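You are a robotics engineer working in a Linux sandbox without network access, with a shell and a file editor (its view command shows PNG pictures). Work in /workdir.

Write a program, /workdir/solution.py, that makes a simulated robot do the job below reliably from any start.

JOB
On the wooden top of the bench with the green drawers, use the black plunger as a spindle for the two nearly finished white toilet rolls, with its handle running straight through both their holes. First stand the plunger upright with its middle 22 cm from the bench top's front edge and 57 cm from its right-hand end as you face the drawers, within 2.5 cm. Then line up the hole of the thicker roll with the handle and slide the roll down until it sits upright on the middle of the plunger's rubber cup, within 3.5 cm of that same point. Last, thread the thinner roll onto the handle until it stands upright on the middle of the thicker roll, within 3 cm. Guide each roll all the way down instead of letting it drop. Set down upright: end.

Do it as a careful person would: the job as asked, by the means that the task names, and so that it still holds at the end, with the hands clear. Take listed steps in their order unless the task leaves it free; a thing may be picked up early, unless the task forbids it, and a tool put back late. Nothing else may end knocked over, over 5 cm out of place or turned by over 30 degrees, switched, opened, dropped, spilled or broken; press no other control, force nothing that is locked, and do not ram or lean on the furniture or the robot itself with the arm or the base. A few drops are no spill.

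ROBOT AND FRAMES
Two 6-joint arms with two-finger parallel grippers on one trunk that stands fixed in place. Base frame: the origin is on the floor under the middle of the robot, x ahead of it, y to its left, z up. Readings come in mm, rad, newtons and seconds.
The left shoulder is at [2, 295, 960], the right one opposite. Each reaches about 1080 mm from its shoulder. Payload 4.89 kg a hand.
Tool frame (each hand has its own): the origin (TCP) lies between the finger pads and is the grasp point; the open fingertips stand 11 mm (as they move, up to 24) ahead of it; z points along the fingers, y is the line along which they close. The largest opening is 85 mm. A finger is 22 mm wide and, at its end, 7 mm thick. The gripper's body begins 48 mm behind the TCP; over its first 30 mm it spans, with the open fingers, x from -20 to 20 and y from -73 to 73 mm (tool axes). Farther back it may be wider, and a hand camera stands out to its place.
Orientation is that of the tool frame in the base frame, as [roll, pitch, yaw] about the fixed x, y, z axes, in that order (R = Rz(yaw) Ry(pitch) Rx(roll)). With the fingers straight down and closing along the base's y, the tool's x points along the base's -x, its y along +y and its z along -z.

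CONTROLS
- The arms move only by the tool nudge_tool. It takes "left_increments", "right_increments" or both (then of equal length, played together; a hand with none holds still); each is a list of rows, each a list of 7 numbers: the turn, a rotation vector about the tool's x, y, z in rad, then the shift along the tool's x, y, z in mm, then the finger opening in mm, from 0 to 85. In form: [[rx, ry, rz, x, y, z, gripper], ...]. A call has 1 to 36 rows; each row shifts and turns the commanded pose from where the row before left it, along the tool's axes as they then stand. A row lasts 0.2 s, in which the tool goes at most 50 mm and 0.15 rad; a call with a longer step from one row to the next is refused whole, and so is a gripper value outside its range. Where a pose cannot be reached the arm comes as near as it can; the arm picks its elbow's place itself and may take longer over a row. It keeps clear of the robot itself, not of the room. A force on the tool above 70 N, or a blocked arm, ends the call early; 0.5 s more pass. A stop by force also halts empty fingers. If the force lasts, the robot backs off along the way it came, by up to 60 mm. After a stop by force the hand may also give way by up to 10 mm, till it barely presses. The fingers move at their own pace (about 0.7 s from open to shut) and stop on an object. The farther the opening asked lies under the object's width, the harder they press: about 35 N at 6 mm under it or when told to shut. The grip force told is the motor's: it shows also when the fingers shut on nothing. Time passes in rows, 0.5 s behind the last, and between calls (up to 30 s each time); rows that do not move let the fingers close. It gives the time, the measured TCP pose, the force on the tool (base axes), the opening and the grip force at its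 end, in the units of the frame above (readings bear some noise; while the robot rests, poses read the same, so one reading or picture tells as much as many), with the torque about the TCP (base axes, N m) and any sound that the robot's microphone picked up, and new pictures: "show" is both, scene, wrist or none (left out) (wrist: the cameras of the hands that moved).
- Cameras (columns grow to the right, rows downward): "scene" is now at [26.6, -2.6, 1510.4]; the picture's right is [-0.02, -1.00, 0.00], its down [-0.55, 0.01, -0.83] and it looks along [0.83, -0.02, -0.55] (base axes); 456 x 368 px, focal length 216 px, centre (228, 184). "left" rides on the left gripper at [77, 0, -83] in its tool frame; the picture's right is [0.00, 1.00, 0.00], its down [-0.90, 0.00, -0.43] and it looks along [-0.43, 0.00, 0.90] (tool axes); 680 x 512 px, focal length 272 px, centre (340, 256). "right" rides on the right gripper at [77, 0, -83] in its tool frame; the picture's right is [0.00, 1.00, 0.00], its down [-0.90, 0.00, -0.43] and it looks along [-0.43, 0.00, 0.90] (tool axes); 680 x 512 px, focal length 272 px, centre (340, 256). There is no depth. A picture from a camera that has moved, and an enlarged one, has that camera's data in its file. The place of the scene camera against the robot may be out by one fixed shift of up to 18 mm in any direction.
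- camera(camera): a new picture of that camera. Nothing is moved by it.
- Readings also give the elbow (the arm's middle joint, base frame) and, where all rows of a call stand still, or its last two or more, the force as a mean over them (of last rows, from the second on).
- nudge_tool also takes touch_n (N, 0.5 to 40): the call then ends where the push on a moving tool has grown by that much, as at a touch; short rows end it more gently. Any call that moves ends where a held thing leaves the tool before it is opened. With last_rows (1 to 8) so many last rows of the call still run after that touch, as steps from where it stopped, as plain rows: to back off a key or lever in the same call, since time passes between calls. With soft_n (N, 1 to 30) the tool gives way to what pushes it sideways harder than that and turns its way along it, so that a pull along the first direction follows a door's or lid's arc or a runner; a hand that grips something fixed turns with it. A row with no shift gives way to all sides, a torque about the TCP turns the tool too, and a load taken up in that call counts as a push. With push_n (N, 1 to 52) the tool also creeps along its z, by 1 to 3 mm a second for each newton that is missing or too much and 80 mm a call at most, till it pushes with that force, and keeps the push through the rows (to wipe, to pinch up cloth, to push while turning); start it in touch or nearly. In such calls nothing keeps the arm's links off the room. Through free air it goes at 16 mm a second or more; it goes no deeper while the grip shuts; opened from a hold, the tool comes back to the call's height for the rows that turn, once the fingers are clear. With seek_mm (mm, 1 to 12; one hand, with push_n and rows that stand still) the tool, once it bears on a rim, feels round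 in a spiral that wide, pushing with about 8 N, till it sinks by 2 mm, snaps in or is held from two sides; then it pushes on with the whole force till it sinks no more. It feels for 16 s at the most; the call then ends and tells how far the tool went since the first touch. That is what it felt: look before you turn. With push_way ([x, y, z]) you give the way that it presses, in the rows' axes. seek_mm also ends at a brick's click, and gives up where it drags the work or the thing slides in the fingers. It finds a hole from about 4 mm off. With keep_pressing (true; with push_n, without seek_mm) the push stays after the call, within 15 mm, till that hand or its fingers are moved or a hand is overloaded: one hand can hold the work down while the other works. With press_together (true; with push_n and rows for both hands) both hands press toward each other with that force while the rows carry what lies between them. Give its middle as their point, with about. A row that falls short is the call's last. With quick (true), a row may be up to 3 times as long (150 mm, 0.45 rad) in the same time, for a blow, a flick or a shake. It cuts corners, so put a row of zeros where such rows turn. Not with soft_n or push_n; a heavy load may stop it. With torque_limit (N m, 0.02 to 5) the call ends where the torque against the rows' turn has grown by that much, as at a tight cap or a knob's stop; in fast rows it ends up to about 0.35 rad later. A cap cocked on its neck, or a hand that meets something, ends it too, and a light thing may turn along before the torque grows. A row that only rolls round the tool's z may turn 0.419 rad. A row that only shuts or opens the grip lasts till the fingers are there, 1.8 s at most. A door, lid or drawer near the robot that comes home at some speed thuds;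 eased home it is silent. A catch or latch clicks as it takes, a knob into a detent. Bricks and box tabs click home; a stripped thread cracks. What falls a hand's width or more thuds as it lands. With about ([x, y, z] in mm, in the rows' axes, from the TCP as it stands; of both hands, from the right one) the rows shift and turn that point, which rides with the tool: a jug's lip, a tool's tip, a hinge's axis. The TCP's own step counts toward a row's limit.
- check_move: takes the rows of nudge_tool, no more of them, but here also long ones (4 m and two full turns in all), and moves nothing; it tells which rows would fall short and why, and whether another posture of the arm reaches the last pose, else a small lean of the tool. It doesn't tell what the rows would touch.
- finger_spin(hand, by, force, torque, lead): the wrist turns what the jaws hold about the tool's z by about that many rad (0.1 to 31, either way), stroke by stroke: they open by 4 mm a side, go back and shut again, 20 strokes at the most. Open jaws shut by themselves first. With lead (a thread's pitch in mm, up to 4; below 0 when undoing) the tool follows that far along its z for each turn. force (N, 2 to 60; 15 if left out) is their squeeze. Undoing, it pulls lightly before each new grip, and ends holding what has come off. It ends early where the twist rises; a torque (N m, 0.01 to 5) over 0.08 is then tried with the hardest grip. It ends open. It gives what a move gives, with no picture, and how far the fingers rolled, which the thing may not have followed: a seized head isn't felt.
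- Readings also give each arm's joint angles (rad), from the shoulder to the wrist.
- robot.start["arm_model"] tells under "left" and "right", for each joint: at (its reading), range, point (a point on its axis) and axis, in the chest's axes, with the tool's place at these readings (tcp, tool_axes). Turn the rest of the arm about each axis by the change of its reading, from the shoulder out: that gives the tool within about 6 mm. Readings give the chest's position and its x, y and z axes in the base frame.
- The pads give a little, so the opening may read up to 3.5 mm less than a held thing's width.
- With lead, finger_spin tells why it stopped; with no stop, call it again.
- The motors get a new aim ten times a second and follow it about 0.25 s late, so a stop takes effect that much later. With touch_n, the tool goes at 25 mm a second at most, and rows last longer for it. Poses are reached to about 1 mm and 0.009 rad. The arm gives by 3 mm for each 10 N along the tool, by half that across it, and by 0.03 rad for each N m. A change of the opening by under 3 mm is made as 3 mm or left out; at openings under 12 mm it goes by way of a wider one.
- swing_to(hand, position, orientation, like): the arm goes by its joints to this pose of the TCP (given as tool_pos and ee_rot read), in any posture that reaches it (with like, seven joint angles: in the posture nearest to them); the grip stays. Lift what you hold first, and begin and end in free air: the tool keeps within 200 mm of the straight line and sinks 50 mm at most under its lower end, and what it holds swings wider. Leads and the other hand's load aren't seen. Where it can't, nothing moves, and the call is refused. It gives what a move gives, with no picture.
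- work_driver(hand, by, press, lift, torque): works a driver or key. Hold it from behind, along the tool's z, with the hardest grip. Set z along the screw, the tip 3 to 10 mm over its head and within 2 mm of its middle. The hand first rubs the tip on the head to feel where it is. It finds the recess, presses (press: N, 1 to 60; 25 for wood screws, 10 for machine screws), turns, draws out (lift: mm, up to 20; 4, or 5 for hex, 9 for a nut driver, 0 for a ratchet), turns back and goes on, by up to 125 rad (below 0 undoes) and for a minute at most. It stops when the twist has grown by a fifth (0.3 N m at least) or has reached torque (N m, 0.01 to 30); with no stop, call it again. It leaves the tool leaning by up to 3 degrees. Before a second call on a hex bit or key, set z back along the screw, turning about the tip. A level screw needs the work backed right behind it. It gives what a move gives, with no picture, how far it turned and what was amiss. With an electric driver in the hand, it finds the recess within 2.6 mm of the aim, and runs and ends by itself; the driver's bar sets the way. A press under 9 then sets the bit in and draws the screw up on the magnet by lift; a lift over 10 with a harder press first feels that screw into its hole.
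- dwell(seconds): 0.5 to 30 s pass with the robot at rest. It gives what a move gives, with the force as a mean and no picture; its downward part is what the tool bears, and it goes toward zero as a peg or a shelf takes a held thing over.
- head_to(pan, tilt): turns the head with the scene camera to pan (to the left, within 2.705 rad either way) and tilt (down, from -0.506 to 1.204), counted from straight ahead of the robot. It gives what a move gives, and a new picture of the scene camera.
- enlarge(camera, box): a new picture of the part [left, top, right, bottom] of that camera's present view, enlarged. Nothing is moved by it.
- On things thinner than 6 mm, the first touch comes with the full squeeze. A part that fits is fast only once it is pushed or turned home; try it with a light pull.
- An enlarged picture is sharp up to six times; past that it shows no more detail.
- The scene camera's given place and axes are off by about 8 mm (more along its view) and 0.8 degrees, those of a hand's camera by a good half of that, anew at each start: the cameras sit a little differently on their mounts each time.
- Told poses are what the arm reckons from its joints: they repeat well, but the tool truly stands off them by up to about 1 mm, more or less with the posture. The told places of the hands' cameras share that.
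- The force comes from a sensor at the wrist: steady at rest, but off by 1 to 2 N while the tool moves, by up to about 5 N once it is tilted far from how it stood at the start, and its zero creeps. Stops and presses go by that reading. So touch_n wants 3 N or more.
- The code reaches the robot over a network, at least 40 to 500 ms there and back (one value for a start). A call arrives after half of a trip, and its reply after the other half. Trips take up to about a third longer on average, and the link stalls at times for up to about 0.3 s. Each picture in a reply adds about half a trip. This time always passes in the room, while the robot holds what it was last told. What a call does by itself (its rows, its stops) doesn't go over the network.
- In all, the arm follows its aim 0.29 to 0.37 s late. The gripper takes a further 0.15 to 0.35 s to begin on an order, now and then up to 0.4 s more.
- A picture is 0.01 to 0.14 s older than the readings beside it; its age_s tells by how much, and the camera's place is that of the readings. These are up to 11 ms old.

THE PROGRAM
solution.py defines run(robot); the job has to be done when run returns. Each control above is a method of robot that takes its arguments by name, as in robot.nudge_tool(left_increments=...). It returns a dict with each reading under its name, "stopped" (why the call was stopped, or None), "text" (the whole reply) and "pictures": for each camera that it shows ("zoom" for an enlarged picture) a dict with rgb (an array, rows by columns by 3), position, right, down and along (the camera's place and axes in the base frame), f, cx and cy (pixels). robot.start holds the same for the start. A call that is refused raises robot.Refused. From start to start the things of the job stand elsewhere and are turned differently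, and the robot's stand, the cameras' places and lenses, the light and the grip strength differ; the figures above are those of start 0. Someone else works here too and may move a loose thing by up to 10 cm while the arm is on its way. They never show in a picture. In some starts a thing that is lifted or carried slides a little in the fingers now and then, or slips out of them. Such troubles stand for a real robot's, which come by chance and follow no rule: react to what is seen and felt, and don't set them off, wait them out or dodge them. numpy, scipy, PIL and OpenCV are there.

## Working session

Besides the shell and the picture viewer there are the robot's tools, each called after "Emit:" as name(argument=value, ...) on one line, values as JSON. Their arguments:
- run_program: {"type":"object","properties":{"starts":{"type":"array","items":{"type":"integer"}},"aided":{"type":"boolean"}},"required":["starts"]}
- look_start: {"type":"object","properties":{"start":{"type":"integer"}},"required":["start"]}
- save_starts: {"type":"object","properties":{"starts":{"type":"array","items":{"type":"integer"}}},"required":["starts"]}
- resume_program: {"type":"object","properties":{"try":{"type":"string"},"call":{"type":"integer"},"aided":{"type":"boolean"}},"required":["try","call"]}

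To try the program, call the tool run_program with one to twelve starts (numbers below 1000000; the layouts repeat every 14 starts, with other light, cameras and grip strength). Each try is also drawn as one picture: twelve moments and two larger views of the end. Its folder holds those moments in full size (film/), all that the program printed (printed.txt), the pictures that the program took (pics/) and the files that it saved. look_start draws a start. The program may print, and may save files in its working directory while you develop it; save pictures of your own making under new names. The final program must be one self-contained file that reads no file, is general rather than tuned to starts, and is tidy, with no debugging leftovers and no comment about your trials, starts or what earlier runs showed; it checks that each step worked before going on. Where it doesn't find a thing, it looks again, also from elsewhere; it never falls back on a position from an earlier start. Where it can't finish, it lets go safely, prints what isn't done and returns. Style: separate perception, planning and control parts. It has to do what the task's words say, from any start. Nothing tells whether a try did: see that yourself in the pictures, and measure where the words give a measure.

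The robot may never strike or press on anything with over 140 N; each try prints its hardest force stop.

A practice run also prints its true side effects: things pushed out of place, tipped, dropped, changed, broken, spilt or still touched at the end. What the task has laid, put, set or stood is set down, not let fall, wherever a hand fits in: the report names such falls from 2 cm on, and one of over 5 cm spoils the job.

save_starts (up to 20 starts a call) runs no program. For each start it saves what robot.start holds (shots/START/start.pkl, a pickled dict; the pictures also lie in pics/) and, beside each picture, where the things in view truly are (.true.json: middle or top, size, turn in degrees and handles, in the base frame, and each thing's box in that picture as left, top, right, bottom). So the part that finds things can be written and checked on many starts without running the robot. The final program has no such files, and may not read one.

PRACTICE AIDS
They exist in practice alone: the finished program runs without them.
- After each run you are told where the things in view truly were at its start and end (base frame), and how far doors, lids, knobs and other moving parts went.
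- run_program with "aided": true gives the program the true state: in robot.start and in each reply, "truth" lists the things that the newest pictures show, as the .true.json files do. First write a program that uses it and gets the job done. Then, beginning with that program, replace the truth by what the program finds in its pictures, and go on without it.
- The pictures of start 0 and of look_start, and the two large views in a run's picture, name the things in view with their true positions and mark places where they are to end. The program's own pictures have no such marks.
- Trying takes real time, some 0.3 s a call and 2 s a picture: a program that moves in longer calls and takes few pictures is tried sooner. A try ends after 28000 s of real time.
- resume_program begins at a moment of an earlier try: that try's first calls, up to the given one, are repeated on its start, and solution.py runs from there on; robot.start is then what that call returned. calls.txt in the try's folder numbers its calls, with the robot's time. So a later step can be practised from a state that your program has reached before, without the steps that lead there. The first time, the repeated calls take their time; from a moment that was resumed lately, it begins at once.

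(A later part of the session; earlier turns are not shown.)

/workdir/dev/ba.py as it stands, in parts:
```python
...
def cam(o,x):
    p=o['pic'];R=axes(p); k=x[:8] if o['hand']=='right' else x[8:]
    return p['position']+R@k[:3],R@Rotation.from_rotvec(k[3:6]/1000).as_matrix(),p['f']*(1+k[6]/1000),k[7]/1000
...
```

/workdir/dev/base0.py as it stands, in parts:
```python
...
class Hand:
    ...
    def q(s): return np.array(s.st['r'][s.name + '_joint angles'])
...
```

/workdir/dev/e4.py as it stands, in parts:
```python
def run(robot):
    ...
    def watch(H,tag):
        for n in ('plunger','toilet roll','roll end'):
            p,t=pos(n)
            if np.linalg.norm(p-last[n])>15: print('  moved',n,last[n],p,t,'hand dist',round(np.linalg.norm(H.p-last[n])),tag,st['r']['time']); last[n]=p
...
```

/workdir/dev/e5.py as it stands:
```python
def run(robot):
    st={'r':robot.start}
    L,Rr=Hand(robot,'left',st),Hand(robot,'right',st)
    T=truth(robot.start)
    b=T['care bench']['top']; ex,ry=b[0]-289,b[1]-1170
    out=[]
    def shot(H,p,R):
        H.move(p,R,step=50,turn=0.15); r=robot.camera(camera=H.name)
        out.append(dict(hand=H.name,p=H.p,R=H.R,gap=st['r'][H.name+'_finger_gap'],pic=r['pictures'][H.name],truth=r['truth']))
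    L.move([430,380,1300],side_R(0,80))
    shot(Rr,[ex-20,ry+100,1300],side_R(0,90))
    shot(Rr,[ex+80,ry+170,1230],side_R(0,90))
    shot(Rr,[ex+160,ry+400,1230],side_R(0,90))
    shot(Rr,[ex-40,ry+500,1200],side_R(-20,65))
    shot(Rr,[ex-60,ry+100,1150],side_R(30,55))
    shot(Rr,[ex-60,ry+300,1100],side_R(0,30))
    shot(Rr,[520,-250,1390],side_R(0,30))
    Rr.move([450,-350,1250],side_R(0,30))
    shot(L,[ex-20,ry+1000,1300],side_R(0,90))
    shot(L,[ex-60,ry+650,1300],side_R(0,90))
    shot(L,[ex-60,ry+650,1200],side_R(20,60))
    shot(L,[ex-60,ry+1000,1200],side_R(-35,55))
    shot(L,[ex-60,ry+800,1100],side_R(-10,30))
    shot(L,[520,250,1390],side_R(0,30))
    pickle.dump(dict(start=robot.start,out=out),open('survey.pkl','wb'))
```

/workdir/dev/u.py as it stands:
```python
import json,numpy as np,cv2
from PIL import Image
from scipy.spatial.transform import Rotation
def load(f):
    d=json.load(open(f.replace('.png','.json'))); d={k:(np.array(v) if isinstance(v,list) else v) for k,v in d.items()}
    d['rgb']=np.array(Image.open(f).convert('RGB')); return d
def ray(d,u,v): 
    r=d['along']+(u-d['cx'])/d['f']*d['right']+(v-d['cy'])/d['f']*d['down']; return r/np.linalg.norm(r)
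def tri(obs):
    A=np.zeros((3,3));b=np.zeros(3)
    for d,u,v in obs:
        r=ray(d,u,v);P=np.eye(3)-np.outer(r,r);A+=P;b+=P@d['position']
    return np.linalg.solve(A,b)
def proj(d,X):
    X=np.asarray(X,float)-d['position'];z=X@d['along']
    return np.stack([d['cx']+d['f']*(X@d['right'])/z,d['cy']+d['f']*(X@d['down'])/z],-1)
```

View /workdir/pics/m.png

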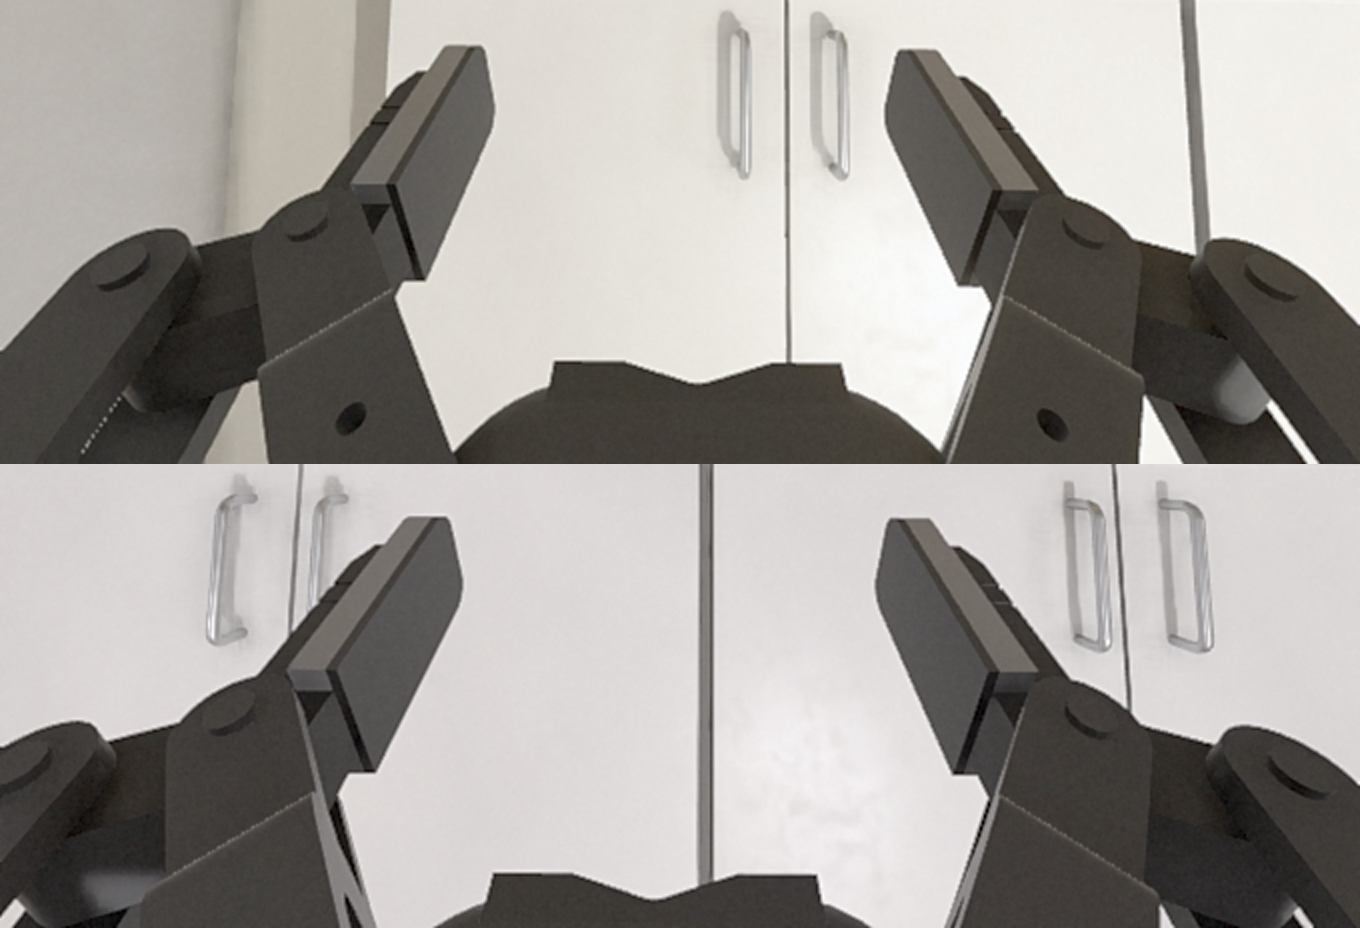

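```bash
cd /workdir/dev; cat > gm.py <<'E'
from ba import *
from scipy.ndimage import map_coordinates
np.set_printoptions(linewidth=200,suppress=True,precision=2)
res=pickle.load(open('ba.pkl','rb'))
a=np.radians(25.5); Rm=np.array([[0,-np.cos(a),-np.sin(a)],[1,0,0],[0,-np.sin(a),np.cos(a)]]); pm=np.array([77,0,-82.65])
data=[]
for f in sorted(glob.glob('/workdir/runs/00[89]*/survey.pkl')):
    D=pickle.load(open(f,'rb'));x=res[f,0]
    for o,k in((D['out'][6],x[:6]),(D['out'][12],x[8:14])): data.append((cv2.GaussianBlur(o['pic']['rgb'].astype(np.float32).mean(2),(0,0),0.6),k.copy(),o['gap'],f))
def pr(P,k):
    X=(P-pm-Rm@k[:3])@(Rm@Rotation.from_rotvec(k[3:6]/1000).as_matrix()); return np.stack([340+272*X[...,0]/X[...,2],256+272*X[...,1]/X[...,2]],-1)
# initial segments from the start13 right picture (2x crop coords, right finger), with guessed x planes
k0=data[6][1].copy();print(data[6][3]); k0[0]+=0.5
def bp(u,v,axis,val):
    r=Rm@Rotation.from_rotvec(k0[3:]/1000).as_matrix()@np.array([(u/2-340)/272,(v/2+280-256)/272,1]);c=pm+Rm@k0[:3];return c+r*(val-c[axis])/r[axis]
S=np.array([[bp(905,50,0,10),bp(932,50,0,10)],
 [bp(955,279,1,42.55),bp(890,138,1,42.55)],
 [bp(886,103,1,42.55),bp(895,62,1,42.55)],
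 [bp(1146,242,0,6.5),bp(1190,254,0,6.5)],
 [bp(1310,293,0,13.5),bp(1345,328,0,13.5)],
 [bp(793,364,0,19.5),bp(832,364,0,19.5)],
 [bp(710,382,0,19.5),bp(762,367,0,19.5)],
 [bp(841,370,0,19.5),bp(844,384,0,19.5)],
 ])
print(S.reshape(-1,6))
t=np.linspace(0,1,7)[:,None]
def pts(S):
    P=S[:,0,None]*(1-t)+S[:,1,None]*t; T=np.broadcast_to((S[:,1]-S[:,0])[:,None],P.shape)
    P=P.reshape(-1,3);T=T.reshape(-1,3);m=np.array([1,-1,1]);return np.r_[P,P*m],np.r_[T,-T*m]
def meas(g,S,k,r):
    P,T=pts(S);uv=pr(P,k);d=pr(P+T*.01,k)-uv;d/=np.linalg.norm(d,axis=1,keepdims=True);n=np.c_[d[:,1],-d[:,0]]
    s=np.arange(-r-1,r+1.01,.25);q=uv[:,None]+n[:,None]*s[None,:,None]
    v=map_coordinates(g,[q[...,1]-.5,q[...,0]-.5],order=3,mode='nearest');dv=v[:,4:]-v[:,:-4];i=dv.argmax(1)
    w=np.clip(dv-0.6*dv.max(1,keepdims=True),0,None)*(abs(np.arange(dv.shape[1])-i[:,None])<6)
    off=(w*s[2:-2]).sum(1)/(w.sum(1)+1e-9)
    return uv+n*off[:,None],n,(dv.max(1)>10)&(uv[:,0]>3)&(uv[:,0]<677)&(uv[:,1]<508)
def rho(e,c): return np.sign(e)*c*np.sqrt(np.log1p((e/c)**2))
def fit1(g,S,k,prior,sig,rs=(12,12,8,5,3,3)):
    for r in rs:
        m,n,ok=meas(g,S,k,r);P,_=pts(S)
        k=least_squares(lambda k:np.r_[rho(((pr(P,k)-m)*n).sum(1)[ok],r/6)/.3,(k-prior)/sig],k).x
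    return k
K=np.array([fit1(g,S,k,k,np.array([2,2,2,2,2,2])) for g,k,_,_ in data]);B=np.array([d[1] for d in data]);S0=S.copy()
for it in range(3):
    Ms=[meas(d[0],S,k,3) for d,k in zip(data,K)]
    def fun(x):
        S=x[:S0.size].reshape(S0.shape);K=x[S0.size:].reshape(-1,6);P,_=pts(S)
        e=[rho(((pr(P,k)-m)*n).sum(1)[ok],.5)/.6 for k,(m,n,ok) in zip(K,Ms)]
        return np.r_[np.concatenate(e),((K-B)/[1.6,1,1,1.5,1.5,1]).ravel(),(S-S0).ravel()/4,(S[1:3,:,1]-42.55).ravel()/.1]
    x=least_squares(fun,np.r_[S.ravel(),K.ravel()],max_nfev=25).x;S=x[:S0.size].reshape(S0.shape);K=x[S0.size:].reshape(-1,6)
print(S.reshape(-1,6))
Dd=[]
for d,k in zip(data,K):
    k2=fit1(d[0],S,k,np.zeros(6),np.array([4,4,4,6,6,6]),(3,3));m,n,ok=meas(d[0],S,k2,3);e=((pr(pts(S)[0],k2)-m)*n).sum(1)[ok]
    print(d[2],ok.sum(),round(np.median(abs(e)),2),k2,k2-d[1]);Dd.append(k2-d[1])
print(np.mean(Dd,0),np.std(Dd,0));pickle.dump((S,K),open('gm.pkl','wb'))
E
time python3 gm.py
```

```text
/workdir/runs/009_start13/survey.pkl
[[ 10.    44.55   9.9   10.    50.07   9.98]
 [ -8.05  42.55 -26.01  -7.89  42.55   3.95]
 [ -2.92  42.55   8.91   7.76  42.55   8.87]
 [  6.5   64.06 -30.14   6.5   68.72 -31.89]
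 [ 13.5   71.41 -41.66  13.5   71.24 -45.48]
 [ 19.5    9.46 -52.6   19.5   13.06 -52.57]
 [ 19.5    1.75 -54.11  19.5    6.57 -52.87]
 [ 19.5   13.76 -53.06  19.5   13.74 -54.17]]
[[ 10.36  44.67   8.58  10.04  50.12   8.83]
 [-10.47  42.54 -26.1  -10.49  42.53   3.88]
 [ -2.85  42.53  10.7    7.83  42.54  10.57]
 [  7.14  63.3  -31.96   7.33  67.95 -33.8 ]
 [ 12.53  73.35 -41.76  12.47  72.92 -45.73]
 [ 10.74   9.35 -48.71  10.68  12.9  -48.68]
 [ 10.63   0.56 -50.6   10.54   5.35 -49.28]
 [ 10.02  15.61 -53.31  16.78  13.77 -54.25]]
85.1 96 0.07 [  0.23  -0.74  -1.01 -11.59  -6.18  -5.19] [-0.8  -0.16 -0.58  1.5  -0.19  0.71]
85.1 90 0.09 [ 4.52  0.98  2.43  1.05  4.88 -2.34] [-1.34  0.07 -0.71  2.98  0.35  0.88]
85.3 90 0.06 [ 5.06  3.36  4.97 -1.19  0.79 -0.62] [ 0.56 -1.21 -0.11 -1.77  0.17  0.37]
85.3 76 0.1 [ 4.43  1.13 10.23 -3.33  5.77 -6.51] [-1.1  -1.4  -0.28 -1.55  0.52 -0.14]
85.3 88 0.14 [ 0.03 -0.05  4.15  0.58  2.53  4.73] [ 0.69 -0.09 -1.05  2.13 -0.13 -0.59]
85.3 97 0.09 [-1.44  1.1  -9.08  1.36  9.15 -4.6 ] [-0.65  0.27 -0.22  0.34 -1.21  0.37]
85.2 94 0.08 [-2.18  1.67  1.45 -0.55 -1.44 -8.54] [-0.49  0.58 -0.28 -0.61  0.02 -0.42]
85.2 96 0.07 [ 3.27  4.24 -8.94  2.84  4.26  0.24] [-0.11  0.02  0.16 -0.52  0.48  0.48]
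85.1 91 0.08 [ 3.92 -0.85  2.35 -0.28 -3.14 -0.57] [ 2.26 -0.14  0.23 -0.63  0.09 -0.73]
85.1 94 0.09 [-2.1   2.1   2.22 -2.47  3.23 -7.73] [ 2.37 -0.48 -0.37  0.59 -1.88 -0.73]
85.1 95 0.07 [ 0.35 -0.28  1.   10.17  5.19 -2.53] [ 0.75  0.7  -0.24  0.11 -0.23 -0.9 ]
85.1 83 0.11 [ 2.31  2.66  7.61  9.62 -1.24 -3.04] [ 0.08  0.97  0.17  2.27 -0.48 -0.94]
85.2 96 0.09 [ 0.4  -0.07 -6.95  3.46 -0.77  5.95] [-2.36  0.04 -0.37 -0.03  0.33  0.65]
85.2 96 0.09 [-0.96  0.32 -1.89  2.68 -0.74 -0.45] [-3.68 -0.89  0.23 -0.42  1.93  1.16]
85.2 96 0.11 [-1.14  0.15 -0.41 -1.99 -0.56 -7.87] [ 0.93 -1.06  0.09 -3.6   0.25  2.03]
85.2 84 0.11 [-0.36  5.37  4.99  4.11  2.86 -3.49] [-2.46  0.16  1.29 -0.3   3.74 -0.8 ]
[-0.33 -0.16 -0.13  0.03  0.24  0.09] [1.59 0.67 0.5  1.6  1.2  0.85]
real	0m8.173s
user	0m13.043s
sys	0m0.103s
```

```bash
cd /workdir/dev
sed -i 's/for it in range(3):/for it in range(6):/; s/max_nfev=25/max_nfev=40/; s/(S-S0).ravel()\/4/(S-S0).ravel()\/6/; /bp(841,370/d' gm.py; python3 gm.py | sed -n '9,15p;32p'; cat > prof.py <<'E'
from ba import *
from scipy.ndimage import map_coordinates
from PIL import Image
S,K=pickle.load(open('gm.pkl','rb'))
ims=[]
for n,f in enumerate(sorted(glob.glob('/workdir/runs/00[89]*/survey.pkl'))):
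    if n not in (0,3,5,6): continue
    D=pickle.load(open(f,'rb'));o=D['out'][11];x=np.r_[K[2*n],0,0,K[2*n+1],0,0];c,R,ff,_=cam(o,x)
    P=np.array([t for t in o['truth'] if t['name']=='plunger'][0]['centre']);P[2]=860
    g=o['pic']['rgb'].astype(float)
    d=P-c;s=np.array([-d[1],d[0],0]);s/=np.linalg.norm(s)
    u,z=np.meshgrid(np.arange(-80,80,.5),np.arange(445,-50,-.5));X=(P+u[...,None]*s+z[...,None]*[0,0,1]-c)@R
    im=np.stack([map_coordinates(g[...,k],[256+ff*X[...,1]/X[...,2]-.5,340+ff*X[...,0]/X[...,2]-.5],order=3) for k in range(3)],-1)
    y=np.log((im[...,0]+10)/(im[...,2]+10));w=[]
    for zz in (220,260,300,340):
        r=y[int((445-zz)*2)-10:int((445-zz)*2)+10].mean(0);dd=np.gradient(r);w.append((u[0,120+dd[120:160].argmax()],u[0,160+dd[160:200].argmin()]))
    print(np.array(w).ravel())
    # carve the cup
    dark=np.zeros(0);out=[]
    a=np.linspace(0,2*np.pi,90)
    for zz in (0,5,10,20,30,40,50,60,70,80,85,90,95,105,115):
        best=99
        for j in (2,3,5,7,8,9,10,11):
            oo=D['out'][j];cc,RR,_,_=cam(oo,x);gg=oo['pic']['rgb'].mean(2)
            for r in np.arange(15,80,.5):
                X=(P+np.c_[r*np.cos(a),r*np.sin(a),0*a+zz]-cc)@RR
                v=map_coordinates(gg,[256+ff*X[...,1]/X[...,2]-.5,340+ff*X[...,0]/X[...,2]-.5],order=1,cval=0)
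                if (v>105).sum()>14: best=min(best,r);break
        out.append(best)
    print(out)
    ims.append(np.clip(im,0,255).astype(np.uint8))
E
python3 prof.py | sed 's/np.float64//g'; python3 - <<'E'
import sys;sys.path.insert(0,'/workdir/dev')
from u import *
P='/workdir/runs/004_start0/pics/'
a=load(P+'024_right.png')['rgb'][150:350,460:680][::-1]
b=load(P+'052_zoom.png')['rgb'][:340,300:520][::-1]
c=load(P+'037_right.png')['rgb'][40:240,240:460][::-1]
Image.fromarray(np.hstack([cv2.resize(x,(int(x.shape[1]*600/x.shape[0]),600),interpolation=cv2.INTER_CUBIC) for x in (a,b,c)])).save('/workdir/pics/m.png')
E
```

```text
[[  9.66  44.57   9.41   9.37  50.01   9.54]
 [-10.7   42.55 -26.27 -10.64  42.54   3.83]
 [ -2.81  42.55  10.73   7.8   42.55  10.64]
 [  6.46  63.7  -31.54   6.43  68.38 -33.15]
 [ 14.22  72.92 -43.01  13.39  71.   -45.27]
 [ 10.09   9.21 -48.44  10.03  12.78 -48.41]
 [ 21.1    3.1  -54.62  14.01  -1.36 -46.52]]
[-0.22 -0.02 -0.03  0.09 -0.62  0.43] [1.64 0.69 0.51 2.05 2.31 1.01]
[-10.5  10.5 -11.   10.  -10.5  10.5 -15.    0. ]
[(67.5), (69.5), (69.0), (66.5), (63.0), (59.0), (54.5), (48.5), (43.5), (37.0), (32.0), (18.0), (15.0), (15.0), (15.0)]
[-11.5  10.  -11.   10.  -10.5  10.  -10.5   9.5]
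[(66.0), (68.5), (69.0), (67.5), (63.5), (59.5), (54.5), (50.0), (44.0), (35.5), (31.5), (26.0), (24.5), (15.0), (15.0)]
[-11.   10.5 -11.5  10.5 -11.    0.  -10.5  10. ]
[(66.0), (69.0), (68.0), (66.5), (63.0), (58.5), (54.0), (48.0), (42.5), (35.0), (15.0), (15.0), (15.0), (15.0), (15.0)]
[-11.5  10.5 -11.   10.5 -11.    9.  -10.5   9. ]
[(66.5), (69.0), (69.0), (67.5), (63.5), (59.0), (54.5), (49.5), (43.5), (34.5), (30.5), (25.5), (24.5), (15.0), (15.0)]/workdir/dev/prof.py:14: RuntimeWarning: invalid value encountered in log
  y=np.log((im[...,0]+10)/(im[...,2]+10));w=[]
```

View /workdir/pics/m.png

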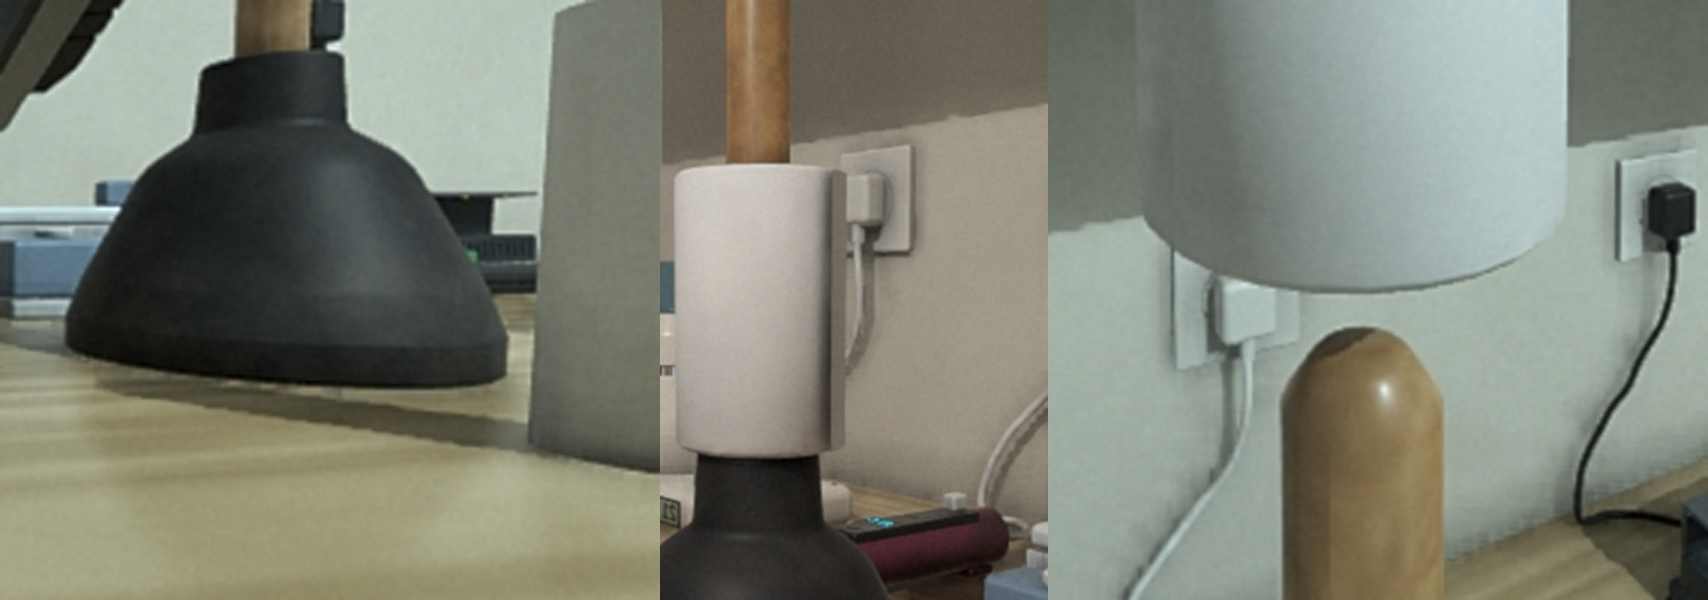

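```bash
cd /workdir/dev
python3 - <<'E'
import re
s=open('gm.py').read()
s=s.replace("print(S.reshape(-1,6))\nt=","""S=np.array([[10,44.7,9.2,10,50.1,9.2],[-10.6,42.55,-26.1,-10.6,42.55,3.9],[-2.85,42.55,10.7,7.8,42.55,10.6],[7.1,63.3,-32,7.3,68,-33.8],[12.5,73.3,-41.8,12.5,72.9,-45.7],[10.7,9.35,-48.7,10.7,12.9,-48.7],[10.6,1.5,-50.3,10.6,5.35,-49.3],[11.5,14.9,-50,17.5,13.9,-53.5]]).reshape(-1,2,3)
t=""").replace("(S-S0).ravel()/6","(S-S0).ravel()/2").replace("range(6):","range(3):")
open('gm.py','w').write(s)
E
python3 gm.py | sed -n '2,9p;26p'; cat > col.py <<'E'
from ba import *
np.set_printoptions(linewidth=220,suppress=True,precision=2)
S,K=pickle.load(open('gm.pkl','rb'))
for n,f in enumerate(sorted(glob.glob('/workdir/runs/00[89]*/survey.pkl'))):
    D=pickle.load(open(f,'rb'));x=np.r_[K[2*n],0,0,K[2*n+1],0,0];T={t['name']:t for t in D['start']['truth']}
    ex=T['care bench']['top'][0]-289;ry=T['care bench']['top'][1]-1170
    for j in (2,5,8):
        o=D['out'][j];c,R,ff,_=cam(o,x);L=np.log(cv2.GaussianBlur(o['pic']['rgb'].astype(np.float32),(0,0),1)+8)
        F=np.dstack([L.mean(2),L[...,0]-L[...,2],L[...,1]-(L[...,0]+L[...,2])/2])
        def s(P):
            X=(np.array(P).reshape(-1,3)-c)@R;u=(340+ff*X[:,0]/X[:,2]).astype(int);v=(256+ff*X[:,1]/X[:,2]).astype(int);ok=(u>0)&(u<680)&(v>0)&(v<300);return F[v[ok],u[ok]]
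        w=s([[a,b,860] for a in np.arange(ex+5,ex+160,5) for b in np.arange(ry+10,ry+700,5)]);m=np.median(w,0)
        out=f'{f.split("/")[3][9:]:3s}{j} wood {m} p15/85 {np.percentile(w,[15,85],axis=0)[:,1:].T.ravel()-np.repeat(m[1:],2)}'
        for nm,r,zs in(('roll end',21,(15,35,55)),('toilet roll',29,(15,35,55)),('water jug',40,(20,50)),('plunger',58,(20,40))):
            P=np.array(T[nm]['centre'] if nm in T else [ex+180,ry+190,0]);P[2]=860;a0=np.arctan2(*(c-P)[[1,0]])
            v=s([P+[r*np.cos(a0+a),r*np.sin(a0+a),z] for a in(-.7,0,.7) for z in zs])
            if len(v): out+=f' {nm[:4]} {np.median(v,0)-m}'
        if j!=8 or n<3: print(out)
E
python3 col.py
```

```text
[[ 10.07  44.7    8.88   9.92  50.1    8.92]
 [-10.62  42.55 -26.11 -10.62  42.54   3.89]
 [ -2.85  42.54  10.82   7.8   42.54  10.64]
 [  6.97  63.35 -31.86   7.05  68.07 -33.61]
 [ 12.24  73.51 -41.81  12.09  73.18 -45.7 ]
 [ 10.32   9.35 -48.47  10.24  12.89 -48.44]
 [ 10.14   1.44 -50.12  10.09   5.28 -49.06]
 [ 10.98  15.2  -50.66  15.52  14.57 -55.77]]
[-0.33 -0.1  -0.   -0.13  0.22  0.09] [1.61 0.67 0.5  1.59 1.36 0.88]
0  2 wood [5.02 0.24 0.1 ] p15/85 [-0.04  0.04 -0.01  0.01] roll [-0.2  -0.19 -0.04] toil [ 0.29 -0.31 -0.05] wate [-0.09 -0.19 -0.02] plun [-1.31 -0.23 -0.04]
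0  5 wood [4.89 0.26 0.11] p15/85 [-0.04  0.04 -0.01  0.01] roll [ 0.18 -0.27 -0.05] toil [ 0.16 -0.3  -0.06] wate [ 0.06 -0.35 -0.03]
0  8 wood [4.94 0.41 0.07] p15/85 [-0.04  0.04 -0.01  0.01] roll [ 0.36 -0.33 -0.06] toil [ 0.25 -0.31 -0.06] wate [-0.04 -0.29 -0.04] plun [-1.5  -0.22 -0.05]
1  2 wood [4.84 0.33 0.06] p15/85 [-0.05  0.04 -0.01  0.01] roll [-0.1  -0.19 -0.03] toil [ 0.06 -0.25 -0.03] wate [ 0.   -0.23 -0.02] plun [-1.29 -0.25 -0.04]
1  5 wood [4.8  0.33 0.06] p15/85 [-0.29  0.04 -0.05  0.01] roll [ 0.16 -0.28 -0.05] toil [ 0.35 -0.33 -0.05] wate [ 0.14 -0.35 -0.03] plun [-1.41 -0.2  -0.01]
1  8 wood [4.96 0.4  0.07] p15/85 [-0.04  0.04 -0.01  0.01] roll [ 0.46 -0.32 -0.05] toil [ 0.41 -0.31 -0.05] wate [ 0.03 -0.32 -0.03] plun [-1.23 -0.21 -0.05]
10 2 wood [4.85 0.39 0.04] p15/85 [-0.04  0.04 -0.01  0.01] roll [-0.06 -0.21 -0.05] toil [ 0.37 -0.32 -0.05] wate [-0.   -0.17 -0.03] plun [-1.35 -0.22 -0.05]
10 5 wood [4.85 0.4  0.04] p15/85 [-0.25  0.04 -0.05  0.01] roll [ 0.17 -0.27 -0.05] toil [ 0.49 -0.34 -0.05] wate [ 0.3  -0.34 -0.05] plun [-1.27 -0.21 -0.07]
10 8 wood [4.88 0.38 0.04] p15/85 [-0.05  0.04 -0.02  0.01] roll [ 0.47 -0.33 -0.05] toil [ 0.45 -0.33 -0.05] wate [ 0.06 -0.32 -0.03] plun [-0.94 -0.28 -0.04]
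13 2 wood [5.   0.39 0.06] p15/85 [-0.03  0.04 -0.01  0.01] roll [-0.12 -0.19 -0.04] toil [ 0.22 -0.3  -0.05] wate [-0.07 -0.17 -0.02] plun [-1.27 -0.22 -0.05]
13 5 wood [5.01 0.4  0.06] p15/85 [-0.03  0.04 -0.01  0.01] roll [ 0.21 -0.28 -0.05] toil [ 0.15 -0.29 -0.05] wate [ 0.06 -0.34 -0.03] plun [-1.39 -0.22 -0.05]
18 2 wood [4.99 0.41 0.05] p15/85 [-0.05  0.05 -0.02  0.01] roll [-0.02 -0.24 -0.05] toil [ 0.35 -0.32 -0.06] wate [-0.1  -0.15 -0.03] plun [-1.25 -0.24 -0.05]
18 5 wood [4.96 0.41 0.05] p15/85 [-0.05  0.05 -0.02  0.01] roll [ 0.23 -0.26 -0.05] toil [ 0.28 -0.33 -0.06] wate [ 0.07 -0.35 -0.04] plun [-1.37 -0.26 -0.04]
5  2 wood [5.19 0.25 0.04] p15/85 [-0.03  0.03 -0.    0.01] roll [-0.12 -0.2  -0.04] toil [ 0.26 -0.29 -0.04] wate [-0.04 -0.18 -0.02] plun [-1.33 -0.2  -0.04]
5  5 wood [5.16 0.27 0.04] p15/85 [-0.04  0.04 -0.01  0.01] roll [ 0.14 -0.27 -0.04] toil [ 0.2  -0.3  -0.04] wate [ 0.08 -0.34 -0.03]
7  2 wood [4.92 0.41 0.06] p15/85 [-0.04  0.04 -0.01  0.01] roll [-0.2  -0.18 -0.04] toil [ 0.12 -0.27 -0.04] wate [-0.1  -0.16 -0.02] plun [-1.21 -0.2  -0.04]
7  5 wood [4.97 0.42 0.06] p15/85 [-0.04  0.04 -0.01  0.01] roll [ 0.2  -0.28 -0.05] toil [-0.05 -0.25 -0.04] wate [ 0.12 -0.33 -0.04] plun [-1.36 -0.21 -0.05]
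8  2 wood [5.14 0.36 0.04] p15/85 [-0.03  0.04 -0.    0.01] roll [-0.16 -0.18 -0.03] toil [ 0.29 -0.3  -0.05] wate [-0.07 -0.13 -0.01] plun [-1.27 -0.2  -0.05]
8  5 wood [5.17 0.38 0.04] p15/85 [-0.04  0.03 -0.01  0.01] roll [ 0.16 -0.27 -0.05] toil [ 0.3  -0.31 -0.05] wate [ 0.05 -0.33 -0.03] plun [-1.34 -0.18 -0.04]
```

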